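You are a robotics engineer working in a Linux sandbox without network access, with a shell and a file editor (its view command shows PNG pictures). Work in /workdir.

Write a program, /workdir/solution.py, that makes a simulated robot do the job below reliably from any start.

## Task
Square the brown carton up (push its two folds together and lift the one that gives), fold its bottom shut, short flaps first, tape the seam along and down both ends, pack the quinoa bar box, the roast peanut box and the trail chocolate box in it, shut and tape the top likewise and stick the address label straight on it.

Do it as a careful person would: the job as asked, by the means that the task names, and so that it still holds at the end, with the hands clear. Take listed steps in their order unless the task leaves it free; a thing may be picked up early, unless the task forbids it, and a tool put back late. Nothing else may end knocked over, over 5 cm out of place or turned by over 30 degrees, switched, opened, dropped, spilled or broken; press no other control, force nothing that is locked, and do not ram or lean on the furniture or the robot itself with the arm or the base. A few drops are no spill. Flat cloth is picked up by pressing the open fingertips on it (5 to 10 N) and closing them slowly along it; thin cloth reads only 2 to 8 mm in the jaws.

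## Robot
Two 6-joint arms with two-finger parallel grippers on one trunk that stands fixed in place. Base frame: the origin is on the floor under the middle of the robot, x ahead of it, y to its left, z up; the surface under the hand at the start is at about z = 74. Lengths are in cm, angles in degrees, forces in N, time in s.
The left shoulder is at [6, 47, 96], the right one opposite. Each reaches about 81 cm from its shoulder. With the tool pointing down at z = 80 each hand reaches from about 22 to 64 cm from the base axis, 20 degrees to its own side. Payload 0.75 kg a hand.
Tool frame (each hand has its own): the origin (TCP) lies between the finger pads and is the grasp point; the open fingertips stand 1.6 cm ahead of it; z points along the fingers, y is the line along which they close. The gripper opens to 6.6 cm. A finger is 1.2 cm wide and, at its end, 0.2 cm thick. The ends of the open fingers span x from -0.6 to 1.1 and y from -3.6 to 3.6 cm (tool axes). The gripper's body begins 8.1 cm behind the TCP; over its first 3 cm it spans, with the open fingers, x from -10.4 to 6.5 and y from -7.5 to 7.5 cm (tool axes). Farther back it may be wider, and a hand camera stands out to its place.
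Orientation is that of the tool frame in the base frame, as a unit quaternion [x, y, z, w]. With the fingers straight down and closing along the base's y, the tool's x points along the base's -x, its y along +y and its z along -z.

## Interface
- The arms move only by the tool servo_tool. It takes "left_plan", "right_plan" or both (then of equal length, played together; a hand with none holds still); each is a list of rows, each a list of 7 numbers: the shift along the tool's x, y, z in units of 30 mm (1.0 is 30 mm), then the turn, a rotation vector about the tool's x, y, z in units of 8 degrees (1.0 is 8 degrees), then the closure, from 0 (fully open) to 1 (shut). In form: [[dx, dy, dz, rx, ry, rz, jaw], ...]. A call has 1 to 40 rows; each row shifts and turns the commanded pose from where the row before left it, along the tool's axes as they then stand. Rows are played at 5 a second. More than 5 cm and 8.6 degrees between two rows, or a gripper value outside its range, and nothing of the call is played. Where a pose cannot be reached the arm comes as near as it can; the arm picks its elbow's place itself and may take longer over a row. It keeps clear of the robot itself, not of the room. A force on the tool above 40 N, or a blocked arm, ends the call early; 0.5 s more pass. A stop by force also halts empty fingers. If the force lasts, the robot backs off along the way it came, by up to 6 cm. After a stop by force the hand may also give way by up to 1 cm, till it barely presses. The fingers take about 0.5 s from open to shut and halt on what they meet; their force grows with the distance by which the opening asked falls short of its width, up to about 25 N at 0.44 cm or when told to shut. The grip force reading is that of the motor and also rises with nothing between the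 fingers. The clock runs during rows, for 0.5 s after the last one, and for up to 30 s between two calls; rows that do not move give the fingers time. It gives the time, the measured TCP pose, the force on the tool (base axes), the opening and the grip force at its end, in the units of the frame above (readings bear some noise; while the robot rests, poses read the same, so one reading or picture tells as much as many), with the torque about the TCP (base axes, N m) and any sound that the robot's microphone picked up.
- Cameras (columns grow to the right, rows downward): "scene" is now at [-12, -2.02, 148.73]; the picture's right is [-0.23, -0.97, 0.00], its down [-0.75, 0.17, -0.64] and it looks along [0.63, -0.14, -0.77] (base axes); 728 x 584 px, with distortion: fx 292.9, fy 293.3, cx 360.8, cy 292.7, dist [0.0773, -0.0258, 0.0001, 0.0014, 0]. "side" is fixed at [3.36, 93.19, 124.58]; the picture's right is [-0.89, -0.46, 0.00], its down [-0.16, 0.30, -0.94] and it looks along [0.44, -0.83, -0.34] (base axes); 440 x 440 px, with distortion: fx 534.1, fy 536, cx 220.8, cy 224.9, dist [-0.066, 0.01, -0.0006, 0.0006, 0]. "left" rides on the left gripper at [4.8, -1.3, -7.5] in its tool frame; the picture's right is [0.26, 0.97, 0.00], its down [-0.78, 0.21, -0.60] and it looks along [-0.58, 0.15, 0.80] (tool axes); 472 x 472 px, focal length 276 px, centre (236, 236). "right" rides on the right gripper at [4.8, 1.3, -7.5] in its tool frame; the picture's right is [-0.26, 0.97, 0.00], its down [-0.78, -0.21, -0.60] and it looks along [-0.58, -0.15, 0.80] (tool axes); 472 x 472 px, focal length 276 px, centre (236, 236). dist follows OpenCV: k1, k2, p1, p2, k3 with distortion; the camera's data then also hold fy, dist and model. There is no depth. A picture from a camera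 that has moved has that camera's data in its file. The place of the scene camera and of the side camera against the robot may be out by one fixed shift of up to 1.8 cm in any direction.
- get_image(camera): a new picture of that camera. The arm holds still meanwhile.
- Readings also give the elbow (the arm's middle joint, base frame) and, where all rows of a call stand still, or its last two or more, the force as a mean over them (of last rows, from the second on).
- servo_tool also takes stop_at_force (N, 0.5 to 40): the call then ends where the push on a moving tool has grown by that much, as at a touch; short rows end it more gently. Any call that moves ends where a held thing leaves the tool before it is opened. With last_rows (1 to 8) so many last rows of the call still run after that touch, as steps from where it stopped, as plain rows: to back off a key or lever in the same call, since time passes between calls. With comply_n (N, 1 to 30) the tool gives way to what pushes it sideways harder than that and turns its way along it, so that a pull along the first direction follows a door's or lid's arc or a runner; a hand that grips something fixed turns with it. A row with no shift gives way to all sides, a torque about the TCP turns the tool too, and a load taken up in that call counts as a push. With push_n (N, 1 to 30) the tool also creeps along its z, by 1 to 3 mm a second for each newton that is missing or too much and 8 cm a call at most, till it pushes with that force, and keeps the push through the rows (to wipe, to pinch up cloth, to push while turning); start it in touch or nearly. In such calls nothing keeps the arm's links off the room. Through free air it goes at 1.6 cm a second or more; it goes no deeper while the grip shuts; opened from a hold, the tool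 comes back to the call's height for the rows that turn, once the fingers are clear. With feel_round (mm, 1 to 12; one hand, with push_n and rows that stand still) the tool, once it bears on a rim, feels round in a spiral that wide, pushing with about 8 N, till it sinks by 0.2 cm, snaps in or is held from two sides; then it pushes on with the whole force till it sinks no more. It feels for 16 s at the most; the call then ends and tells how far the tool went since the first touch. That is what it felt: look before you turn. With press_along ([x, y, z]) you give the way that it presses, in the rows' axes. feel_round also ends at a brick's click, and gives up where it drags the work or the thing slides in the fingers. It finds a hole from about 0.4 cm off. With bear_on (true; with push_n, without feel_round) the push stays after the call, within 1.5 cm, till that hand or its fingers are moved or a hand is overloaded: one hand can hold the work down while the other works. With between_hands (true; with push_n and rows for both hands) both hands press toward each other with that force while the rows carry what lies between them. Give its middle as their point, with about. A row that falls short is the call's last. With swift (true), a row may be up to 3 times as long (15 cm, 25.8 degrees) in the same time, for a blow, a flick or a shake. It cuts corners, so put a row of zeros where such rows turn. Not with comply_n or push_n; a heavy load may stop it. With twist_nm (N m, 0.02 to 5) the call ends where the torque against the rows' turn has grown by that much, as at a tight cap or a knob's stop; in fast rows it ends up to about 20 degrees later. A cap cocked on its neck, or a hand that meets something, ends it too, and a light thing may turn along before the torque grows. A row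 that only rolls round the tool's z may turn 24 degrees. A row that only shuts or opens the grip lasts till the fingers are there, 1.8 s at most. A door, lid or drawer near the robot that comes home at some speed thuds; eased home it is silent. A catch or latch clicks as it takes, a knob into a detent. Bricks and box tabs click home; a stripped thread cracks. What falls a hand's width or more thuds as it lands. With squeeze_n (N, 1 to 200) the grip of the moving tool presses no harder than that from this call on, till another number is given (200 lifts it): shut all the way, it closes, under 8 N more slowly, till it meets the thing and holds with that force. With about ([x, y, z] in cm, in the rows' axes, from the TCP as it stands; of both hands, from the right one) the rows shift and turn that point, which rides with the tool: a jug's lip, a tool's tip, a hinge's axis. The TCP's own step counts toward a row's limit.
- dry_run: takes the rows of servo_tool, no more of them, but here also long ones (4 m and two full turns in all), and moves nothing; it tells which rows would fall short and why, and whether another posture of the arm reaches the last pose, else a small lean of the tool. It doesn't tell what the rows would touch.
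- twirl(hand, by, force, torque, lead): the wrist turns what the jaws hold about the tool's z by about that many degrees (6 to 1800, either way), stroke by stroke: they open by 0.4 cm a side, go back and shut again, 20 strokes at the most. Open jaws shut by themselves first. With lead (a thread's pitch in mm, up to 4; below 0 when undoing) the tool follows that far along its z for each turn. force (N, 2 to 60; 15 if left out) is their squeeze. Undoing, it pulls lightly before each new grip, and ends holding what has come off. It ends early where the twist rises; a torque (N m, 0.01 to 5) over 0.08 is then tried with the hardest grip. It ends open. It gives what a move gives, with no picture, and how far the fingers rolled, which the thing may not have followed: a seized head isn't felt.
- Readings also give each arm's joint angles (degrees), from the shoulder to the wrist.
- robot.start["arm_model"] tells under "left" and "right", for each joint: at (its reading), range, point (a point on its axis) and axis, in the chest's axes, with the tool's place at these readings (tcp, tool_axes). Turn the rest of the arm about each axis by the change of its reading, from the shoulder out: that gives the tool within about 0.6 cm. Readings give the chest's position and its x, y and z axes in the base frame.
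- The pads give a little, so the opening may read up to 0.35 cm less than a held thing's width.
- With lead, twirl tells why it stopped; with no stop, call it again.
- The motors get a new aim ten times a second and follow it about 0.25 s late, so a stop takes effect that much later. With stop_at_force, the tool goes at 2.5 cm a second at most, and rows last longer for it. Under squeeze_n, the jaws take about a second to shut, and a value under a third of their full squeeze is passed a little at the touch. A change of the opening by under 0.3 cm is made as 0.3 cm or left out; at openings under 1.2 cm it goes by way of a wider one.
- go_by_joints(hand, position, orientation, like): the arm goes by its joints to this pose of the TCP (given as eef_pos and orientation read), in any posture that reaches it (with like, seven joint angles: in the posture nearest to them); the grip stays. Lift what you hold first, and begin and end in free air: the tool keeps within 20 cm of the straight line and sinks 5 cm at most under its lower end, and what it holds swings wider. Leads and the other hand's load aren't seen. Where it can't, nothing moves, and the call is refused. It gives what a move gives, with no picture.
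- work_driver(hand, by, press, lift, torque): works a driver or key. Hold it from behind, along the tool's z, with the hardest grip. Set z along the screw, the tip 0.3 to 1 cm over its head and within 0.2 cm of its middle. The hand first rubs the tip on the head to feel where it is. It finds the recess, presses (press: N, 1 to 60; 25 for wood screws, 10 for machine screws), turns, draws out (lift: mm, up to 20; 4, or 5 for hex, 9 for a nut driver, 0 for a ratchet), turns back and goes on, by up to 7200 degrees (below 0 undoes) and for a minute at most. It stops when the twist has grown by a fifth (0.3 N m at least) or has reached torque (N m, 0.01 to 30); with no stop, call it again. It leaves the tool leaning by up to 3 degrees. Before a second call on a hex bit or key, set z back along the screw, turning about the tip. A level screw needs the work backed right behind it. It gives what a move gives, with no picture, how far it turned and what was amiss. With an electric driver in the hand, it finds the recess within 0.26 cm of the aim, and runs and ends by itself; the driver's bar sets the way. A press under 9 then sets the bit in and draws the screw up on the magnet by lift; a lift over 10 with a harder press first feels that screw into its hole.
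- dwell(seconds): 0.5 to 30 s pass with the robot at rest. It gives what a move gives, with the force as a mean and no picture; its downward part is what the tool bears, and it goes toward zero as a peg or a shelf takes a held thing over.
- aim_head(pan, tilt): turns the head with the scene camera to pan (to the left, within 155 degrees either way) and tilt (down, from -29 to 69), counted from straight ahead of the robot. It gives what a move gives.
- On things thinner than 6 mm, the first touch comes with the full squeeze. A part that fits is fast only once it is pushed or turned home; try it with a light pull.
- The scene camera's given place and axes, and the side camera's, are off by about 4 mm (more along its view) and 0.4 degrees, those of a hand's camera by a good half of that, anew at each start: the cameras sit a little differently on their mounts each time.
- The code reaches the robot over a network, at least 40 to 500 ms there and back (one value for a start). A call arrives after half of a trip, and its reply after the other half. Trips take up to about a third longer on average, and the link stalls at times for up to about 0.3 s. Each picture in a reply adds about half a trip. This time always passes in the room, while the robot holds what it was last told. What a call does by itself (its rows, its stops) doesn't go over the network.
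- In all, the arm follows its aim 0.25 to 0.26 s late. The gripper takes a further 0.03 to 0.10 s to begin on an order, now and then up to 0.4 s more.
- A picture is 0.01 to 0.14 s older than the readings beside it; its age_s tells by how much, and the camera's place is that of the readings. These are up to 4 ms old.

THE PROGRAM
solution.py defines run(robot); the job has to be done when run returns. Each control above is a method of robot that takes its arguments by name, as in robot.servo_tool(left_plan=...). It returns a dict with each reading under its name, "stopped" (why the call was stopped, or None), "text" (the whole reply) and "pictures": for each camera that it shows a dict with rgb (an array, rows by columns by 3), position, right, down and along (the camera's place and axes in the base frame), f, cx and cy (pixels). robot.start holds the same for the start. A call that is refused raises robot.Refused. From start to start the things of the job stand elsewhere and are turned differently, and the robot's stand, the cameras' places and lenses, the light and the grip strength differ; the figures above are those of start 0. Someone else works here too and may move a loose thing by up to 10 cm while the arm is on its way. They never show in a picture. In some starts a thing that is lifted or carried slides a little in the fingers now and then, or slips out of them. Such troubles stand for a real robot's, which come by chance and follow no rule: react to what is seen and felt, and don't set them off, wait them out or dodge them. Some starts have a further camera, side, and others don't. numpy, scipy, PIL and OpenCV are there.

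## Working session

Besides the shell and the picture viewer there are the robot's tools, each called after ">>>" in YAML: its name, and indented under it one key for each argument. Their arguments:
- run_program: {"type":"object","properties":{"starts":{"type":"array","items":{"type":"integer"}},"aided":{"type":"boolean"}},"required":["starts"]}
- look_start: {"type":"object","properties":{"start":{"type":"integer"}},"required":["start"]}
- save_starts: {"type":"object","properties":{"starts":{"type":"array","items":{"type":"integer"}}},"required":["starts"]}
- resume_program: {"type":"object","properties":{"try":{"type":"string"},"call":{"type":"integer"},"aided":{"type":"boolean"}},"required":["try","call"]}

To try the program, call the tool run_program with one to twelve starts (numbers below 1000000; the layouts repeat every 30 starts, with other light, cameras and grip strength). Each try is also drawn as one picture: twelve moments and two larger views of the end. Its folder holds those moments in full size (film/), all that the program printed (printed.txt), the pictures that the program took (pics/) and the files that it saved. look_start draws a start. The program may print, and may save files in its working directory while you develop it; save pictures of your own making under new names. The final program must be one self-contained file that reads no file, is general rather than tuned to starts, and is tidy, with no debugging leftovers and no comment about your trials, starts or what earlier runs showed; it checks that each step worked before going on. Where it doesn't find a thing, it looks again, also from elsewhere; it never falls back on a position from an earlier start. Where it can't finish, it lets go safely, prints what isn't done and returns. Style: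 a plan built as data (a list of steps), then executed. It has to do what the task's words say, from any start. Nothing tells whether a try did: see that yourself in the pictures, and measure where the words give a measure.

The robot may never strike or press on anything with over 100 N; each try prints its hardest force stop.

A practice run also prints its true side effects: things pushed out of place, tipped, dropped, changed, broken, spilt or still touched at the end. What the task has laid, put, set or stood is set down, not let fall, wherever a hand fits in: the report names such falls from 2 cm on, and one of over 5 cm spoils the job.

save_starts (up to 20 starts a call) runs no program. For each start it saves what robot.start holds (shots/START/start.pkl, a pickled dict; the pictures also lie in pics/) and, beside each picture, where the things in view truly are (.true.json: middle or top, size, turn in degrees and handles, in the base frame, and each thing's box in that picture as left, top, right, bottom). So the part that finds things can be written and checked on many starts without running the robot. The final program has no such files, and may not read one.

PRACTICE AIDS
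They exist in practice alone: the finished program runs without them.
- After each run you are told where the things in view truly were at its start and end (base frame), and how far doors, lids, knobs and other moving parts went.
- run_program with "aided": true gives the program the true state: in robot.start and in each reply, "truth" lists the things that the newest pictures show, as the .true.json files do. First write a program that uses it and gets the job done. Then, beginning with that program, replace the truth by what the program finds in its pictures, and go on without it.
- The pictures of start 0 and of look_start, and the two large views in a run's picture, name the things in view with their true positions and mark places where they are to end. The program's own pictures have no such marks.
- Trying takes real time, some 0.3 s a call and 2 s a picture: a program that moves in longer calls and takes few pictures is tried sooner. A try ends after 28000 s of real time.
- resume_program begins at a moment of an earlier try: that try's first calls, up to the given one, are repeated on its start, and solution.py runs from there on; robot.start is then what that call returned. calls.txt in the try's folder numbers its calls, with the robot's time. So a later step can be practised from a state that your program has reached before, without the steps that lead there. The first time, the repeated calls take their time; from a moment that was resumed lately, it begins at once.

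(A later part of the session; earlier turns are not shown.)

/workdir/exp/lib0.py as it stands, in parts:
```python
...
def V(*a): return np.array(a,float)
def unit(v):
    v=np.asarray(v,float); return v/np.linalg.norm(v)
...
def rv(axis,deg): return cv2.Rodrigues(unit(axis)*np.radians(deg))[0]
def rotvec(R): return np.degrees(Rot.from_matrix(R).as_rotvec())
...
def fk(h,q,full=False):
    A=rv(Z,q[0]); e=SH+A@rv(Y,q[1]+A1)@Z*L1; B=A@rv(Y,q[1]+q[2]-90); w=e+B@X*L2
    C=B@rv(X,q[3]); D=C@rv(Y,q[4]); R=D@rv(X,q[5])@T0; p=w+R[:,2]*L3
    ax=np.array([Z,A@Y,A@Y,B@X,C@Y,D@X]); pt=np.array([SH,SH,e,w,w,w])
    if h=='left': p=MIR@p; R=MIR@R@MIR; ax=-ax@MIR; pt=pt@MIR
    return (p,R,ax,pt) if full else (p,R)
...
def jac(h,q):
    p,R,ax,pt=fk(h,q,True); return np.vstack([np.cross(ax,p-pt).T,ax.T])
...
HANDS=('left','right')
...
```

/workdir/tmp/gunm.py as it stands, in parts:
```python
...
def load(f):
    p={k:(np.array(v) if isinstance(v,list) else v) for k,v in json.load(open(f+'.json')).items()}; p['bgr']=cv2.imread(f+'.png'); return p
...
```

>>> run_program:
  starts: [3,0,1]
  aided: true

```text
start 3: the program ran to its end; ended at 101 s after 98 calls; force stops 0; side effects: none; picture: runs/021_start3/film.png
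truly, at the start (base frame, cm): brown carton middle [51.4, -16.3, 74.2], turned -88.0 degrees; quinoa bar box middle [41.2, 2.2, 75.9], turned -38.0 degrees; brown carton inside top [46.9, -16.4, 81.8], turned -88.0 degrees; roast peanut box middle [41.7, 12.8, 76.0], turned -13.0 degrees; trail chocolate box middle [53.0, 5.4, 75.5], turned -83.0 degrees; address label middle [62.7, 4.5, 81.5], turned -84.0 degrees; brown carton back wall middle [51.9, -31.2, 75.1], turned to 178.0 degrees (shut 90.0, open 0.0); brown carton back bottom flap middle [43.0, -31.5, 75.1], turned to 0.0 degrees (shut 90.0, open 0.0); brown carton right bottom flap middle [43.5, -35.0, 74.4], turned to -0.0 degrees (shut 90.0, open 0.0); brown carton back top flap middle [60.7, -31.0, 75.1], turned to 0.0 degrees (shut 90.0, open 0.0); red tape gun middle [51.3, -49.6, 76.9], turned 15.0 degrees; brown carton front bottom flap middle [42.5, -16.5, 74.2], turned to 0.0 degrees (shut 90.0, open 0.0); brown carton left wall middle [51.3, -12.8, 74.8], turned to 2.0 degrees (shut 90.0, open 0.0); brown carton left bottom flap middle [42.8, -13.0, 74.8], turned to 0.0 degrees (shut 90.0, open 0.0); brown carton front top flap middle [60.3, -16.0, 74.2], turned to 0.0 degrees (shut 90.0, open 0.0); brown carton left top flap middle [59.8, -12.5, 74.8], turned to 0.0 degrees (shut 90.0, open 0.0)
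truly, at the end (base frame, cm): brown carton middle [51.4, -16.3, 74.2], turned -88.0 degrees; quinoa bar box middle [41.2, 2.2, 75.9], turned -38.0 degrees; brown carton inside top [46.9, -16.4, 81.8], turned -88.0 degrees; roast peanut box middle [41.7, 12.8, 76.0], turned -13.0 degrees; trail chocolate box middle [53.0, 5.4, 75.5], turned -83.0 degrees; address label middle [62.7, 4.5, 81.5], turned -84.0 degrees; brown carton right bottom flap middle [43.5, -35.0, 74.4], turned to -0.0 degrees (shut 90.0, open 0.0); brown carton back bottom flap middle [43.0, -31.5, 75.1], turned to 0.0 degrees (shut 90.0, open 0.0); brown carton back wall middle [51.9, -31.2, 75.1], turned to 178.0 degrees (shut 90.0, open 0.0); red tape gun middle [51.3, -49.6, 76.9], turned 15.0 degrees; brown carton back top flap middle [60.7, -31.0, 75.1], turned to 0.0 degrees (shut 90.0, open 0.0); brown carton front bottom flap middle [42.5, -16.5, 74.2], turned to 0.0 degrees (shut 90.0, open 0.0); brown carton left bottom flap middle [42.8, -13.0, 74.8], turned to 0.0 degrees (shut 90.0, open 0.0); brown carton left wall middle [51.3, -12.8, 74.8], turned to 2.0 degrees (shut 90.0, open 0.0); brown carton front top flap middle [60.3, -16.0, 74.2], turned to 0.0 degrees (shut 90.0, open 0.0); brown carton left top flap middle [59.8, -12.5, 74.8], turned to 0.0 degrees (shut 90.0, open 0.0)
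truly, parts that move: brown carton back wall turns from 90 (shut) to 0 (open) degrees: 178 at the start, 178 to 178 on the way, 178 at the end; brown carton back bottom flap turns from 90 (shut) to 0 (open) degrees: 0 at the start, 0 to 0 on the way, 0 at the end; brown carton right bottom flap turns from 90 (shut) to 0 (open) degrees: -0 at the start, -0 to -0 on the way, -0 at the end; brown carton back top flap turns from 90 (shut) to 0 (open) degrees: 0 at the start, 0 to 0 on the way, 0 at the end; brown carton front bottom flap turns from 90 (shut) to 0 (open) degrees: 0 at the start, 0 to 0 on the way, 0 at the end; brown carton left wall turns from 90 (shut) to 0 (open) degrees: 2 at the start, 2 to 2 on the way, 2 at the end; brown carton left bottom flap turns from 90 (shut) to 0 (open) degrees: 0 at the start, 0 to 0 on the way, 0 at the end; brown carton front top flap turns from 90 (shut) to 0 (open) degrees: 0 at the start, 0 to 0 on the way, 0 at the end

start 0: the program ran to its end; ended at 112 s after 98 calls; force stops 0; side effects: none; picture: runs/021_start0/film.png
truly, at the start (base frame, cm): brown carton middle [43.7, -30.6, 74.2], turned -99.0 degrees; quinoa bar box middle [35.8, -8.7, 75.9], turned -24.0 degrees; brown carton inside top [39.3, -29.9, 81.8], turned -99.0 degrees; roast peanut box middle [36.1, 1.1, 76.0], turned 1.0 degrees; trail chocolate box middle [47.6, -3.7, 75.5], turned -84.0 degrees; address label middle [59.8, -2.3, 81.5], turned -124.0 degrees; brown carton left bottom flap middle [35.9, -25.8, 74.8], turned to 0.0 degrees (shut 90.0, open 0.0); brown carton front bottom flap middle [35.0, -29.2, 74.2], turned to 0.0 degrees (shut 90.0, open 0.0); brown carton left wall middle [44.3, -27.1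, 74.8], turned to 2.0 degrees (shut 90.0, open 0.0); brown carton back bottom flap middle [32.7, -44.0, 75.1], turned to 0.0 degrees (shut 90.0, open 0.0); brown carton back wall middle [41.4, -45.4, 75.1], turned to 178.0 degrees (shut 90.0, open 0.0); brown carton left top flap middle [52.7, -28.4, 74.8], turned to 0.0 degrees (shut 90.0, open 0.0); brown carton front top flap middle [52.5, -31.9, 74.2], turned to 0.0 degrees (shut 90.0, open 0.0); brown carton back top flap middle [50.2, -46.7, 75.1], turned to 0.0 degrees (shut 90.0, open 0.0)
truly, at the end (base frame, cm): brown carton middle [43.7, -30.6, 74.2], turned -99.0 degrees; quinoa bar box middle [35.8, -8.7, 75.9], turned -24.0 degrees; brown carton inside top [39.3, -29.9, 81.8], turned -99.0 degrees; roast peanut box middle [36.1, 1.1, 76.0], turned 1.0 degrees; trail chocolate box middle [47.6, -3.7, 75.5], turned -84.0 degrees; address label middle [59.8, -2.3, 81.5], turned -124.0 degrees; brown carton left wall middle [44.3, -27.1, 74.8], turned to 2.0 degrees (shut 90.0, open 0.0); brown carton left bottom flap middle [35.9, -25.8, 74.8], turned to 0.0 degrees (shut 90.0, open 0.0); brown carton front bottom flap middle [35.0, -29.2, 74.2], turned to 0.0 degrees (shut 90.0, open 0.0); brown carton left top flap middle [52.7, -28.4, 74.8], turned to 0.0 degrees (shut 90.0, open 0.0); brown carton front top flap middle [52.5, -31.9, 74.2], turned to 0.0 degrees (shut 90.0, open 0.0); brown carton back wall middle [41.4, -45.4, 75.1], turned to 178.0 degrees (shut 90.0, open 0.0); brown carton back bottom flap middle [32.7, -44.0, 75.1], turned to 0.0 degrees (shut 90.0, open 0.0); brown carton back top flap middle [50.2, -46.7, 75.1], turned to 0.0 degrees (shut 90.0, open 0.0); label feeder middle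 [62.0, -3.7, 77.7], turned -124.0 degrees; leaflet middle [79.9, -35.9, 87.3], turned -90.0 degrees
truly, parts that move: brown carton left bottom flap turns from 90 (shut) to 0 (open) degrees: 0 at the start, 0 to 0 on the way, 0 at the end; brown carton front bottom flap turns from 90 (shut) to 0 (open) degrees: 0 at the start, 0 to 0 on the way, 0 at the end; brown carton left wall turns from 90 (shut) to 0 (open) degrees: 2 at the start, 2 to 2 on the way, 2 at the end; brown carton back bottom flap turns from 90 (shut) to 0 (open) degrees: 0 at the start, 0 to 0 on the way, 0 at the end; brown carton back wall turns from 90 (shut) to 0 (open) degrees: 178 at the start, 178 to 178 on the way, 178 at the end; brown carton left top flap turns from 90 (shut) to 0 (open) degrees: 0 at the start, 0 to 0 on the way, 0 at the end; brown carton front top flap turns from 90 (shut) to 0 (open) degrees: 0 at the start, 0 to 0 on the way, 0 at the end; brown carton back top flap turns from 90 (shut) to 0 (open) degrees: 0 at the start, 0 to 0 on the way, 0 at the end

start 1: the program ran to its end; ended at 99 s after 98 calls; force stops 0; side effects: none; picture: runs/021_start1/film.png
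truly, at the start (base frame, cm): brown carton middle [50.9, -31.5, 74.2], turned -96.0 degrees; quinoa bar box middle [40.4, -8.8, 75.9], turned -3.0 degrees; brown carton inside top [46.5, -31.1, 81.8], turned -96.0 degrees; roast peanut box middle [41.1, 1.8, 76.0], turned 18.0 degrees; trail chocolate box middle [50.7, -6.0, 75.5], turned -93.0 degrees; address label middle [60.7, -4.8, 81.5], turned -82.0 degrees; brown carton back bottom flap middle [40.5, -45.5, 75.1], turned to 0.0 degrees (shut 90.0, open 0.0); brown carton back wall middle [49.3, -46.4, 75.1], turned to 178.0 degrees (shut 90.0, open 0.0); brown carton front bottom flap middle [42.1, -30.6, 74.2], turned to 0.0 degrees (shut 90.0, open 0.0); brown carton left bottom flap middle [42.8, -27.1, 74.8], turned to 0.0 degrees (shut 90.0, open 0.0); brown carton right bottom flap middle [40.5, -49.0, 74.4], turned to -0.0 degrees (shut 90.0, open 0.0); brown carton left wall middle [51.3, -28.1, 74.8], turned to 2.0 degrees (shut 90.0, open 0.0); brown carton back top flap middle [58.1, -47.4, 75.1], turned to 0.0 degrees (shut 90.0, open 0.0); brown carton front top flap middle [59.7, -32.5, 74.2], turned to 0.0 degrees (shut 90.0, open 0.0); brown carton left top flap middle [59.7, -29.0, 74.8], turned to 0.0 degrees (shut 90.0, open 0.0); red tape gun middle [58.7, -69.9, 76.9], turned 14.0 degrees
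truly, at the end (base frame, cm): brown carton middle [50.9, -31.5, 74.2], turned -96.0 degrees; quinoa bar box middle [40.4, -8.8, 75.9], turned -3.0 degrees; brown carton inside top [46.5, -31.1, 81.8], turned -96.0 degrees; roast peanut box middle [41.1, 1.8, 76.0], turned 18.0 degrees; trail chocolate box middle [50.7, -6.0, 75.5], turned -93.0 degrees; address label middle [60.7, -4.8, 81.5], turned -82.0 degrees; brown carton left wall middle [51.3, -28.1, 74.8], turned to 2.0 degrees (shut 90.0, open 0.0); brown carton left top flap middle [59.7, -29.0, 74.8], turned to 0.0 degrees (shut 90.0, open 0.0); label feeder middle [63.3, -4.4, 77.7], turned -82.0 degrees; brown carton front top flap middle [59.7, -32.5, 74.2], turned to 0.0 degrees (shut 90.0, open 0.0); brown carton left bottom flap middle [42.8, -27.1, 74.8], turned to 0.0 degrees (shut 90.0, open 0.0); brown carton front bottom flap middle [42.1, -30.6, 74.2], turned to 0.0 degrees (shut 90.0, open 0.0); brown carton back wall middle [49.3, -46.4, 75.1], turned to 178.0 degrees (shut 90.0, open 0.0); brown carton back top flap middle [58.1, -47.4, 75.1], turned to 0.0 degrees (shut 90.0, open 0.0); brown carton back bottom flap middle [40.5, -45.5, 75.1], turned to 0.0 degrees (shut 90.0, open 0.0); brown carton right bottom flap middle [40.5, -49.0, 74.4], turned to -0.0 degrees (shut 90.0, open 0.0)
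truly, parts that move: brown carton back bottom flap turns from 90 (shut) to 0 (open) degrees: 0 at the start, 0 to 0 on the way, 0 at the end; brown carton back wall turns from 90 (shut) to 0 (open) degrees: 178 at the start, 178 to 178 on the way, 178 at the end; brown carton front bottom flap turns from 90 (shut) to 0 (open) degrees: 0 at the start, 0 to 0 on the way, 0 at the end; brown carton left bottom flap turns from 90 (shut) to 0 (open) degrees: 0 at the start, 0 to 0 on the way, 0 at the end; brown carton right bottom flap turns from 90 (shut) to 0 (open) degrees: -0 at the start, -0 to -0 on the way, -0 at the end; brown carton left wall turns from 90 (shut) to 0 (open) degrees: 2 at the start, 2 to 2 on the way, 2 at the end; brown carton back top flap turns from 90 (shut) to 0 (open) degrees: 0 at the start, 0 to 0 on the way, 0 at the end; brown carton front top flap turns from 90 (shut) to 0 (open) degrees: 0 at the start, 0 to 0 on the way, 0 at the end
```

```bash
cd /workdir; cat > tmp/trk.py <<'E'
exec(open('exp/lib0.py').read())
for s in(3,0,1):
    rec=pickle.load(open(f'runs/021_start{s}/rec.pkl','rb'))
    for h in HANDS:
        E=[];D=[];G=[];M=[]
        for r in rec:
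            Q,q,(p,R),F,T=r[h]; e=q-Q[-1]
            # direction of last travel of at least 1.5 deg
            d=np.zeros(6)
            for j in range(6):
                for k in range(len(Q)-2,-1,-1):
                    if abs(Q[-1,j]-Q[k,j])>2: d[j]=np.sign(Q[-1,j]-Q[k,j]); break
            P,Rr,ax,pt=fk(h,Q[-1],True); 
            g=np.cross(P-Rr[:,2]*12-pt,-Z); g=(g*ax).sum(1)
            E.append(e);D.append(d);G.append(g); M.append(np.r_[fk(h,q)[0]-p,rotvec(fk(h,q)[1]@R.T)])
        E,D,G=map(np.array,(E,D,G)); o=[]
        for j in range(6):
            m=D[:,j]!=0; A=np.c_[np.ones(m.sum()),D[m,j],G[m,j]/30 if j else 0*G[m,j]]; w=np.linalg.lstsq(A,E[m,j],rcond=None)[0]; o.append('%5.2f %5.2f %5.2f ±%.2f |'%(*w,np.std(A@w-E[m,j])))
        print(s,h[0],*o,np.abs(M).max(0))
E
python3 tmp/trk.py
```

```text
3 l -0.03 -0.04  0.00 ±0.13 | -0.98 -0.82  0.78 ±0.15 |  0.30 -0.54 -0.02 ±0.23 |  0.25 -0.25 -2.33 ±0.39 |  0.05 -0.29 -0.16 ±0.21 | -0.12 -0.24  0.00 ±0.38 | [0.06 0.06 0.08 0.21 0.2  0.16]
3 r -0.04 -0.02  0.00 ±0.12 | -1.11 -0.74  0.89 ±0.25 |  0.20 -0.56 -0.01 ±0.18 | -0.03 -0.29 -2.02 ±0.40 | -0.09 -0.23 -0.58 ±0.12 | -0.04 -0.20  0.00 ±0.31 | [0.06 0.05 0.08 0.13 0.16 0.2 ]
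0 l  0.17 -0.06  0.00 ±0.15 | -0.23 -0.75  0.65 ±0.23 |  1.19 -0.46 -1.10 ±0.27 | -1.12 -0.24  2.13 ±0.28 |  0.09 -0.27  3.13 ±0.32 |  0.51 -0.22  0.00 ±0.29 | [0.06 0.07 0.08 0.22 0.18 0.2 ]
0 r -0.10 -0.10  0.00 ±0.20 | -0.49 -0.55  0.61 ±0.21 |  0.06 -0.45  0.16 ±0.17 |  0.19 -0.13  0.21 ±0.51 |  0.12 -0.21  0.00 ±0.25 | -0.16 -0.24  0.00 ±0.37 | [0.05 0.06 0.06 0.18 0.16 0.2 ]
1 l -0.08 -0.01  0.00 ±0.12 | -1.70 -0.83  1.11 ±0.14 | -0.64 -0.32  0.82 ±0.25 |  0.54 -0.15  0.83 ±0.25 |  0.17 -0.18 -0.80 ±0.19 | -0.27 -0.15 -0.00 ±0.21 | [0.06 0.05 0.08 0.13 0.16 0.18]
1 r -0.11 -0.09  0.00 ±0.16 | -0.77 -0.68  0.73 ±0.27 |  0.18 -0.50 -0.02 ±0.19 |  0.11 -0.27 -1.07 ±0.29 |  0.14 -0.25  0.10 ±0.21 | -0.24 -0.19 -0.00 ±0.24 | [0.05 0.07 0.06 0.14 0.14 0.17]
```

```bash
cd /workdir; cat > tmp/trk.py <<'E'
exec(open('exp/lib0.py').read())
from scipy.optimize import least_squares
data=[]
for i,s in enumerate((3,0,1)):
    rec=pickle.load(open(f'runs/021_start{s}/rec.pkl','rb'))
    for k_,h in enumerate(HANDS):
        p0=fk(h,rec[0][h][0][0])[0]
        for r in rec:
            Q,q,(p,R),F,T=r[h]; e=q-Q[-1]
            # play model: where each joint lies in its dead band
            f=V(.1,.75,.5,.25,.25,.2); st=np.zeros(6)
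            for a,b_ in zip(Q,Q[1:]): st=np.clip(st+(b_-a)/f,-1,1)
            P,Rr,ax,pt=fk(h,Q[-1],True); g=(np.cross(P-Rr[:,2]*12-pt,-Z)*ax).sum(1); Ji=np.linalg.inv(jac(h,Q[-1]))
            B=np.degrees(Ji@np.block([[np.eye(3),-np.cross(np.eye(3),P-p0)*np.pi/180],[np.zeros((3,3)),np.eye(3)*np.pi/180]]))
            ok=np.ptp(Q,axis=0)>3*f
            data.append((i*2+k_,e,st,g,B,ok,Q[-1],jac(h,Q[-1]),np.r_[F,np.array(T)*100]))
def design(d):
    i,e,st,g,B,ok,q,J,W=d; A=np.zeros((6,36+18)); A[:,6*i:6*i+6]=B; A[:,36:42]=np.diag(st); A[:,42:48]=np.diag(g/30); A[:,48:54]=np.eye(6)*1e-3; return A
A=np.vstack([design(d)[d[5]] for d in data]); y=np.concatenate([d[1][d[5]] for d in data])
w=np.linalg.solve(A.T@A+np.eye(54)*.01,A.T@y); print(w[:36].reshape(6,6)); print('fric',w[36:42],'grav',w[42:48])
for i in range(6):
    r=np.array([np.where(d[5],d[1]-design(d)@w,np.nan) for d in data if d[0]==i]); st=np.array([d[2] for d in data if d[0]==i])
    pe=np.array([d[7][:3]@np.radians(np.where(d[5],d[1]-design(d)@w,0)) for d in data if d[0]==i])
    print(i,np.nanstd(r,0),np.nanmean(r*st,0),'pos',pe.std(0),np.abs(pe).max(0))
# joint torque reading against the dead band state
T=np.array([d[7].T@d[8] for d in data]); E=np.array([d[1]-design(d)[:,:36]@w[:36] for d in data])
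for j in range(6): k=np.polyfit(E[:,j],T[:,j],1); print(j,k,np.std(T[:,j]-np.polyval(k,E[:,j])),T[:,j].std())
E
python3 tmp/trk.py
```

```text
[[-0.08  0.1   0.77 -0.96 -0.65  0.05]
 [ 0.13  0.03  0.81  0.35 -1.17 -0.13]
 [ 0.19  0.03  0.64  0.26 -0.88 -0.03]
 [-0.02  0.    0.57  0.3  -0.91 -0.06]
 [-0.09  0.09  1.07 -1.13 -0.45  0.  ]
 [ 0.1   0.02  0.63  0.22 -0.92 -0.04]]
fric [-0.09 -0.73 -0.49 -0.22 -0.23 -0.2 ] grav [ 0.    0.69  0.43  1.78  0.89 -0.  ]
0 [0.1  0.16 0.24 0.2  0.21 0.23] [ 0.02 -0.07 -0.06 -0.01 -0.05 -0.02] pos [0.07 0.07 0.09] [0.19 0.18 0.23]
1 [0.11 0.13 0.17 0.16 0.15 0.17] [ 0.03 -0.03 -0.08  0.01  0.02 -0.  ] pos [0.07 0.07 0.07] [0.18 0.22 0.18]
2 [0.11 0.18 0.26 0.21 0.2  0.21] [ 0.   -0.05  0.01 -0.05 -0.04 -0.01] pos [0.08 0.08 0.12] [0.2  0.23 0.27]
3 [0.14 0.27 0.14 0.24 0.16 0.26] [-0.03  0.19  0.04  0.02  0.01 -0.01] pos [0.06 0.08 0.12] [0.16 0.22 0.38]
4 [0.14 0.18 0.22 0.17 0.19 0.21] [ 0.04 -0.06  0.1   0.04  0.08  0.03] pos [0.1  0.1  0.15] [0.24 0.25 0.35]
5 [0.13 0.19 0.16 0.23 0.19 0.26] [-0.05  0.03 -0.01  0.   -0.02  0.01] pos [0.05 0.08 0.11] [0.14 0.22 0.34]
0 [25.26 -1.55] 37.24393434834913 37.44982454516744
1 [10.81  4.87] 41.676625257360776 42.40116496153733
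2 [183.95 -75.47] 55.505697958076475 110.61226971729884
3 [4.09 0.19] 14.647593313260753 14.706928013857324
4 [-41.8   -4.46] 72.32271467923923 73.47024048659567
5 [-1.25 -0.02] 2.7616100691858456 2.7875361287072233
```

```bash
cd /workdir; cat > tmp/ba.py <<'E'
import sys; exec(open('exp/lib0.py').read())
from scipy.optimize import least_squares
from scipy.sparse import lil_matrix
s=sys.argv[1]; D=f'runs/021_start{s}/'; L=pickle.load(open(D+'log.pkl','rb')); pics=[]; last=None
for e in L:
    if 'left_eef_pos' in e['r']: last=e['r']
    if 'pic' in e and(e['cam']!='scene' or e['tag']=='s0'):
        p=dict(e['pic']); p['cam']=e['cam']; p['tag']=e['tag']; p['img']=cv2.imread(D+e['tag']+'.png')
        if e['cam']!='scene': p['q']=np.delete(last[e['cam']+'_joint angles'],2); p['tcp']=np.array(last[e['cam']+'_eef_pos']); p['Rt']=Rot.from_quat(last[e['cam']+'_orientation']).as_matrix()
        p['R']=np.column_stack([p['right'],p['down'],p['along']]); p['o']=np.array(p['position'],float); pics.append(p)
sift=cv2.SIFT_create(2500,contrastThreshold=.015)
for p in pics:
    g=cv2.cvtColor(p['img'],cv2.COLOR_BGR2GRAY); k,d=sift.detectAndCompute(g,None); uv=np.array([x.pt for x in k])
    K=np.array([[p['f'],0,p['cx']],[0,p.get('fy',p['f']),p['cy']],[0,0,1]])
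    p['n']=cv2.undistortPoints((uv+.5)[:,None],K,np.array(p.get('dist',[0]*5),float))[:,0]; p['d']=d
    r=np.c_[p['n'],np.ones(len(uv))]@p['R'].T; p['ray']=r/np.linalg.norm(r,axis=1)[:,None]
par={}
def find(a):
    while par.setdefault(a,a)!=a: a=par[a]
    return a
bf=cv2.BFMatcher(); used=0
for i,a in enumerate(pics):
    for j,b in enumerate(pics[:i]):
        m=np.array([(x.queryIdx,x.trainIdx) for x,y in bf.knnMatch(a['d'],b['d'],k=2) if x.distance<.75*y.distance])
        if len(m)<12: continue
        ra,rb=a['ray'][m[:,0]],b['ray'][m[:,1]]; t=unit(b['o']-a['o']); n=np.cross(t,ra); n/=np.linalg.norm(n,axis=1)[:,None]
        ok=(np.abs((n*rb).sum(1))<.14)&(np.linalg.norm(a['n'][m[:,0]]-b['n'][m[:,1]],axis=1)>.02); m=m[ok]
        if len(m)<12: continue
        E,inl=cv2.findEssentialMat(a['n'][m[:,0]],b['n'][m[:,1]],np.eye(3),cv2.RANSAC,.999,1/280)
        if inl is None or inl.sum()<12: continue
        used+=1
        for u,v in m[inl[:,0]>0]: par[find((i,u))]=find((j,v))
tr={}
for a in list(par): tr.setdefault(find(a),[]).append(a)
tr=[t for t in tr.values() if len({i for i,_ in t})==len(t)]
tr=sorted(tr,key=len,reverse=True)[:1800]
ci=np.array([i for t in tr for i,_ in t]); pi=np.array([k for k,t in enumerate(tr) for _ in t]); N=np.array([pics[i]['n'][u] for t in tr for i,u in t]); ray=np.c_[N,np.ones(len(N))]; ray/=np.linalg.norm(ray,axis=1)[:,None]
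R0=np.array([p['R'] for p in pics]); O0=np.array([p['o'] for p in pics]); n=len(pics); print('pairs',used,'tracks',len(tr),'obs',len(ci))
# points as direction and inverse depth from their first camera
first=np.array([np.argmax(pi==k) for k in range(len(tr))]); A=O0[ci[first]]; B=R0[ci[first]]
R=R0.copy(); O=O0.copy(); Pm=np.c_[N[first],np.full(len(tr),1/80.)]
def res(R,O,Pm):
    d=np.einsum('kij,kj->ki',B,np.c_[Pm[:,:2],np.ones(len(Pm))])[pi]+Pm[pi,2:]*(A[pi]-O[ci]); c=np.einsum('kji,kj->ki',R[ci],d); c/=np.linalg.norm(c,axis=1)[:,None]
    return np.cross(ray,c)*280
for it in range(45):
    r=res(R,O,Pm); sc=max(.7,25*.8**it); w=1/(1+(r**2).sum(1)/sc**2); w=np.sqrt(w)*(w**.25)
    Jc=np.stack([(res(rv(a,.01)@R,O,Pm)-r)/.01 for a in np.eye(3)]+[(res(R,O+a*.01,Pm)-r)/.01 for a in np.eye(3)],-1)*w[:,None,None]
    Jp=np.stack([(res(R,O,Pm+a*1e-5)-r)/1e-5 for a in np.eye(3)],-1)*w[:,None,None]; r=r*w[:,None]
    Hp=np.zeros((len(tr),3,3)); np.add.at(Hp,pi,np.einsum('kij,kil->kjl',Jp,Jp)); Hp+=np.diag([1,1,3e3]); gp=np.zeros((len(tr),3)); np.add.at(gp,pi,np.einsum('kij,ki->kj',Jp,r))
    W=np.zeros((len(tr),n,6,3)); W[pi,ci]=np.einsum('kij,kil->kjl',Jc,Jp); W=W.reshape(len(tr),6*n,3); H=np.zeros((6*n,6*n)); g=np.zeros((n,6)); np.add.at(g,ci,np.einsum('kij,ki->kj',Jc,r))
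    for c in range(n): J=Jc[ci==c].reshape(-1,6); H[6*c:6*c+6,6*c:6*c+6]=J.T@J
    x=np.c_[[rotvec(a@b.T) for a,b in zip(R,R0)],O-O0]; pw=np.array([[1/.4**2]*3+[.5]*3 if p['cam']=='scene' else [.03]*3+[.5]*3 for p in pics])*.3
    H+=np.diag(pw.ravel()); g=(g+pw*x).ravel(); Hi=np.linalg.inv(Hp); WH=W@Hi
    S=H-np.tensordot(WH,W,([0,2],[0,2])); dx=-np.linalg.solve(S,g-np.einsum('kij,kj->i',WH,gp)); Pm-=np.einsum('kij,kj->ki',Hi,gp+np.einsum('kij,i->kj',W,dx)); dx=dx.reshape(n,6)
    R=Rot.from_rotvec(np.radians(dx[:,:3])).as_matrix()@R; O=O+dx[:,3:]; Pm[:,2]=Pm[:,2].clip(0,.15)
r=np.linalg.norm(res(R,O,Pm),axis=1); print('median px',np.median(r),'inl',(r<1.5).mean())
P=A+np.einsum('kij,kj->ki',B,np.c_[Pm[:,:2],np.ones(len(Pm))])/(Pm[:,2:]+1e-9); m=(abs(P[:,2]-74)<2)&(P[:,0]<90)&(np.bincount(pi)>2); print('table pts',m.sum(),np.percentile(P[m,2],[25,50,75]) if m.sum() else '')
out=[]
for c,p in sorted(enumerate(pics),key=lambda x:x[1]['cam']):
    k=((ci==c)&(r<1.5)).sum(); dR=R[c]@R0[c].T
    if p['cam']=='scene': print('scene',k,rotvec(dR),O[c]-O0[c]); out.append(dict(cam='scene',R=R[c],o=O[c],tag=p['tag'])); continue
    dp=O[c]+dR@(p['tcp']-O0[c])-p['tcp']; out.append(dict(cam=p['cam'],q=p['q'],dR=dR,dp=dp,k=k,R=R[c],o=O[c],tag=p['tag']))
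    if k>25 and len(sys.argv)>2: print(p['tag'],k,'base',rotvec(dR).round(1),'tool',(p['Rt'].T@rotvec(dR)).round(1),'dp',dp.round(1),'q',p['q'].round())
pickle.dump(out,open(f'tmp/ba{s}.pkl','wb'))
E
time python3 tmp/ba.py 3 v
```

```text
pairs 279 tracks 1800 obs 5461
median px 0.15905290761819205 inl 0.9296832082036257
table pts 218 [74.27 74.87 75.28]
l0 140 base [-1.8 -1.1 -3. ] tool [-0.3 -2.5  2.7] dp [-0.2 -0.4  0.2] q [ 35.  31.  62.  -5.  79. -35.]
l1 86 base [-2.  -3.1 -1.5] tool [-2.5 -1.1  2.9] dp [ 0.3 -0.2  0.3] q [ 20.  29.  72.  26.  80. -89.]
l2 181 base [-1.9 -0.9 -2.9] tool [-0.4 -2.4  2.7] dp [-0.2 -0.4  0.2] q [ 42.  24.  72.  -4.  77. -38.]
l3 142 base [-2.2 -1.1 -2.4] tool [-0.3 -2.5  2.4] dp [-0.  -0.4  0.2] q [ 34.  22.  89.   0.  69. -37.]
l4 122 base [ 1.4 -3.2  1. ] tool [-2.4  1.5  2.3] dp [ 0.6  0.6 -0. ] q [  32.   19.  114.   88.   34. -140.]
l5 287 base [-0.5 -3.4 -0.2] tool [ 0.3 -2.6  2.2] dp [0.3 0.  0.3] q [ 30.   1. 122.  50.  38. -16.]
l6 59 base [-2.5 -1.2 -3. ] tool [ 2.8 -0.3  3. ] dp [-0.2 -0.7  0.2] q [30. 17. 75.  1. 88. 49.]
l7 241 base [-1.3 -1.7 -2.1] tool [ 1.6 -1.7  1.9] dp [-0.2 -0.5  0.3] q [ 38.  -7. 126.  -2.  37.  25.]
l8 292 base [-0.1  0.6 -2.7] tool [ 2.  -0.3  1.9] dp [-0.7 -0.4 -0.1] q [ 61.   4. 121. -50.  37.  59.]
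l9 109 base [-2.7 -0.1 -2.7] tool [ 2.7 -0.3  2.7] dp [-0.4 -0.7  0.1] q [54. 30. 72.  0. 79. 51.]
l10 211 base [-0.8 -0.9 -2.7] tool [ 1.2 -1.6  2. ] dp [-0.4 -0.3  0.3] q [ 62.  22.  83. -23.  41.  17.]
l11 106 base [-1.2 -0.6 -2.6] tool [-0.4 -2.   2. ] dp [-0.2 -0.3  0.4] q [ 60.  28.  82. -15.  48. -33.]
l12 316 base [-0.5 -0.5 -2.5] tool [ 1.4 -1.3  1.8] dp [-0.5 -0.3  0.2] q [ 49.   9. 116. -41.  24.  36.]
l13 147 base [-1.8 -2.6 -0.8] tool [ 0.1 -2.4  2.2] dp [ 0.2 -0.1  0.5] q [ 52.  19.  90.  32.  40. -16.]
l14 98 base [-1.4  0.  -2.9] tool [2.2 1.1 2.1] dp [-0.5 -0.7  0.1] q [ 60.  19.  92. -22.  53.  90.]
l15 115 base [-2.4 -0.8 -2.8] tool [ 0.2 -2.5  2.8] dp [-0.2 -0.4  0.2] q [ 41.  42.  54.  -0.  84. -25.]
l16 50 base [-1.9  0.1 -2.8] tool [-0.3 -2.3  2.4] dp [-0.2 -0.4  0.2] q [ 61.  30.  76.  -8.  69. -36.]
l17 27 base [-2.  -2.1 -2.1] tool [ 2.5 -1.3  2.2] dp [-0.  -0.5  0.3] q [24. 17. 96.  6. 59. 34.]
r0 68 base [ 0.4  0.6 -1.5] tool [-0.3  0.7  1.5] dp [-0.  -0.1 -0.1] q [28. 17. 81. -0. 83. 39.]
r1 112 base [ 0.8  0.4 -1.6] tool [-0.6 -0.1  1.8] dp [ 0.1 -0.1 -0.1] q [ 17.  15.  95.   0.  61. -23.]
r2 76 base [ 0.9  0.3 -1.5] tool [-0.9  0.2  1.5] dp [-0.   0.  -0.1] q [ 2. 15. 96. 11. 68. 12.]
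r3 149 base [ 1.4  0.7 -1. ] tool [ 0.7 -0.8  1.5] dp [0.4 0.  0.3] q [   9.   19.  106.   71.   49. -142.]
r4 126 base [ 1.5  0.4 -1. ] tool [-0.6 -0.1  1.8] dp [ 0.2 -0.   0. ] q [ -7.   2. 114.  38.  37. -34.]
r5 143 base [ 0.9  0.5 -1.5] tool [-0.4 -0.9  1.5] dp [ 0.1  0.1 -0.2] q [ 12.   1. 104.   0.  75. -80.]
r6 166 base [ 1.1  0.4 -1.5] tool [-0.9  0.   1.7] dp [ 0.1 -0.  -0.2] q [ 10. -10. 116.   1.  64. -12.]
r7 200 base [ 1.2  0.3 -1. ] tool [-0.3 -1.2  1. ] dp [0.2 0.2 0.1] q [-20.  12.  96.  38.  86. -84.]
r8 216 base [ 1.4  0.6 -0.8] tool [ 0.6 -0.7  1.5] dp [0.3 0.  0.2] q [  12.    7.  111.   68.   39. -135.]
r9 189 base [ 1.3  0.6 -0.8] tool [-0.4 -1.   1.3] dp [ 0.3 -0.   0.2] q [  5.  10. 102.  62.  57. -70.]
r10 73 base [ 0.6  0.6 -1.6] tool [-0.5 -0.7  1.6] dp [ 0.2  0.1 -0.2] q [ 28.  10.  96.   0.  74. -78.]
r11 172 base [ 1.2  0.3 -1.2] tool [-0.7 -1.   1.1] dp [0.3 0.2 0. ] q [-17.   2. 114.  39.  80. -62.]
r12 184 base [ 0.9  0.5 -1.6] tool [-0.9 -0.5  1.6] dp [ 0.1  0.  -0.2] q [  8.   2. 105.   0.  74. -46.]
r13 53 base [ 0.6  0.9 -1.3] tool [-0.5  0.2  1.6] dp [ 0.2 -0.2 -0.1] q [30. 20. 92. 21. 52. 16.]
r14 140 base [ 1.   0.5 -0.7] tool [-1.  -0.5  0.6] dp [ 0.1 -0.   0.1] q [ -8.  28.  78.  50.  98. -28.]
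r15 47 base [ 0.3  0.6 -1.8] tool [-0.6  0.4  1.8] dp [ 0.1 -0.1 -0.1] q [ 32.   6. 112.  -0.  62.   4.]
r16 110 base [ 0.9  0.8 -1.5] tool [-0.3 -0.4  1.9] dp [ 0.3 -0.  -0. ] q [ 21.  13. 103.  13.  41. -73.]
r17 79 base [ 1.2  0.4 -1.1] tool [ 0.8 -1.1  1. ] dp [0.4 0.1 0.3] q [  -8.   22.  105.   58.   74. -135.]
scene 45 [-0.07  0.12  0.07] [-0.33 -0.52 -0.37]
real	0m11.814s
user	0m18.132s
sys	0m0.280s
```

```bash
cd /workdir; python3 tmp/ba.py 0; python3 tmp/ba.py 1; cat > tmp/bafit.py <<'E'
exec(open('exp/lib0.py').read())
for s in(3,0,1):
    O=pickle.load(open(f'tmp/ba{s}.pkl','rb'))
    for h in HANDS:
        o=[x for x in O if x['cam']==h and x['k']>40]
        for mode in('j','jg','jgt'):
            A=[];y=[]
            for x in o:
                P,R,ax,pt=fk(h,x['q'],True); J=jac(h,x['q']); J[:3]*=np.pi/180; g=(np.cross(P-R[:,2]*12-pt,-Z)*ax).sum(1)
                B=[J,np.vstack([np.eye(3),np.zeros((3,3))])*.3]
                B.append((J*g/30)[:,1:5]*('g' in mode)); B.append(np.vstack([R,0*R])*('t' in mode))
                W=np.diag([3,3,3,1,1,1.]); A.append(W@np.hstack(B)); y.append(W@np.r_[x['dp'],rotvec(x['dR'])])
            A=np.vstack(A); y=np.concatenate(y); w=np.linalg.solve(A.T@A+np.eye(A.shape[1])*.01,A.T@y); r=(y-A@w).reshape(-1,6)
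            print(s,h[0],mode.ljust(3),len(o),w[:6].round(1),(w[6:9]*.3).round(1),w[9:13].round(1),w[13:].round(1),'res',(r[:,:3].std()/3).round(2),r[:,3:].std().round(2),'raw',np.abs(y.reshape(-1,6)[:,:3]/3).max().round(1))
E
python3 tmp/bafit.py
```

```text
pairs 390 tracks 1800 obs 7245
median px 0.19595213681084978 inl 0.9206349206349206
table pts 299 [73.97 74.69 75.27]
scene 83 [-0.03  0.01 -0.09] [ 1.29  1.07 -0.19]
pairs 326 tracks 1800 obs 7150
median px 0.19363445258219 inl 0.9425174825174825
table pts 278 [74.01 74.66 75.31]
scene 75 [-0.02 -0.03  0.11] [ 0.24  0.26 -0.26]
3 l j   17 [-0.6 -0.4  0.2  1.4 -2.1 -3.6] [-0.6 -0.1 -0.1] [0. 0. 0. 0.] [0. 0. 0.] res 0.09 0.12 raw 0.7
3 l jg  17 [-0.6 -0.4 -0.6  1.4 -2.1 -3.5] [-0.6 -0.1 -0.1] [-0.   0.9  1.   1.2] [0. 0. 0.] res 0.09 0.11 raw 0.7
3 l jgt 17 [-0.4 -0.6 -0.3  1.4 -2.1 -3.4] [-0.4 -0.1  0.1] [0.1 0.6 1.  0.8] [ 0.2 -0.   0.1] res 0.04 0.1 raw 0.7
3 r j   18 [-0.5 -0.5 -0.   0.9  0.8  0.9] [ 0.3  0.1 -0.5] [0. 0. 0. 0.] [0. 0. 0.] res 0.07 0.09 raw 0.4
3 r jg  18 [-0.5 -0.5  0.   0.8  0.8  0.9] [ 0.3  0.1 -0.4] [ 0.1 -0.1 -1.2 -0.4] [0. 0. 0.] res 0.07 0.09 raw 0.4
3 r jgt 18 [-0.5 -0.4 -0.1  0.9  0.6  0.8] [ 0.2  0.2 -0.3] [ 0.1  0.1 -0.7 -0.4] [-0.  -0.1  0.1] res 0.03 0.08 raw 0.4
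0 l j   18 [-0.6  0.3 -0.7  2.2 -2.2 -1.9] [-0.8  0.4  0.2] [0. 0. 0. 0.] [0. 0. 0.] res 0.1 0.1 raw 1.0
0 l jg  18 [-0.5  1.4 -1.3  2.2 -2.2 -1.9] [-0.9  0.6  0.3] [-0.5  0.2  0.4  0. ] [0. 0. 0.] res 0.09 0.09 raw 1.0
0 l jgt 18 [-0.5  0.5 -0.5  2.2 -2.1 -1.8] [-0.5  0.5 -0. ] [-0.2 -0.3  0.1  0.3] [ 0.1 -0.2 -0.2] res 0.04 0.09 raw 1.0
0 r j   18 [-0.   0.2 -0.6 -0.9 -0.7  0.8] [-0.2  0.1 -0.4] [0. 0. 0. 0.] [0. 0. 0.] res 0.19 0.19 raw 0.6
0 r jg  18 [-0.   0.6 -0.4 -1.1 -0.8  0.7] [-0.3  0.2 -0.4] [-0.3 -0.3 -4.  -1.3] [0. 0. 0.] res 0.17 0.26 raw 0.6
0 r jgt 18 [-0.2  0.6 -0.2 -0.7 -1.1  0.4] [-0.6  0.   0.3] [-0.3 -0.2  0.5  0.7] [-0.3 -0.1  0.7] res 0.05 0.08 raw 0.6
1 l j   18 [ 0.   0.1 -0.7  0.3  2.3 -2.1] [-0.1 -0.2 -0.4] [0. 0. 0. 0.] [0. 0. 0.] res 0.15 0.12 raw 0.9
1 l jg  18 [ 0.1 -0.3 -0.4  0.3  2.4 -2. ] [-0.  -0.2 -0.5] [ 0.2 -0.1 -0.3 -2.3] [0. 0. 0.] res 0.14 0.12 raw 0.9
1 l jgt 18 [ 0.2 -0.2 -0.1  0.2  2.1 -1.9] [ 0.3  0.1 -0.4] [ 0.  -0.1 -0.  -0.4] [ 0.  -0.4  0.1] res 0.04 0.08 raw 0.9
1 r j   16 [-1.4  0.3 -0.8  3.2  1.5  0.9] [ 0.   0.  -0.2] [0. 0. 0. 0.] [0. 0. 0.] res 0.15 0.12 raw 1.2
1 r jg  16 [-1.3 -0.1 -0.5  2.9  1.4  1. ] [ 0.   0.  -0.3] [ 0.3 -0.2 -4.2 -1.3] [0. 0. 0.] res 0.12 0.2 raw 1.2
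1 r jgt 16 [-1.1  0.3 -0.8  3.2  1.2  1. ] [-0.3 -0.4  0.2] [ 0.   0.2 -0.7  0.2] [-0.3  0.   0.5] res 0.04 0.07 raw 1.2
```

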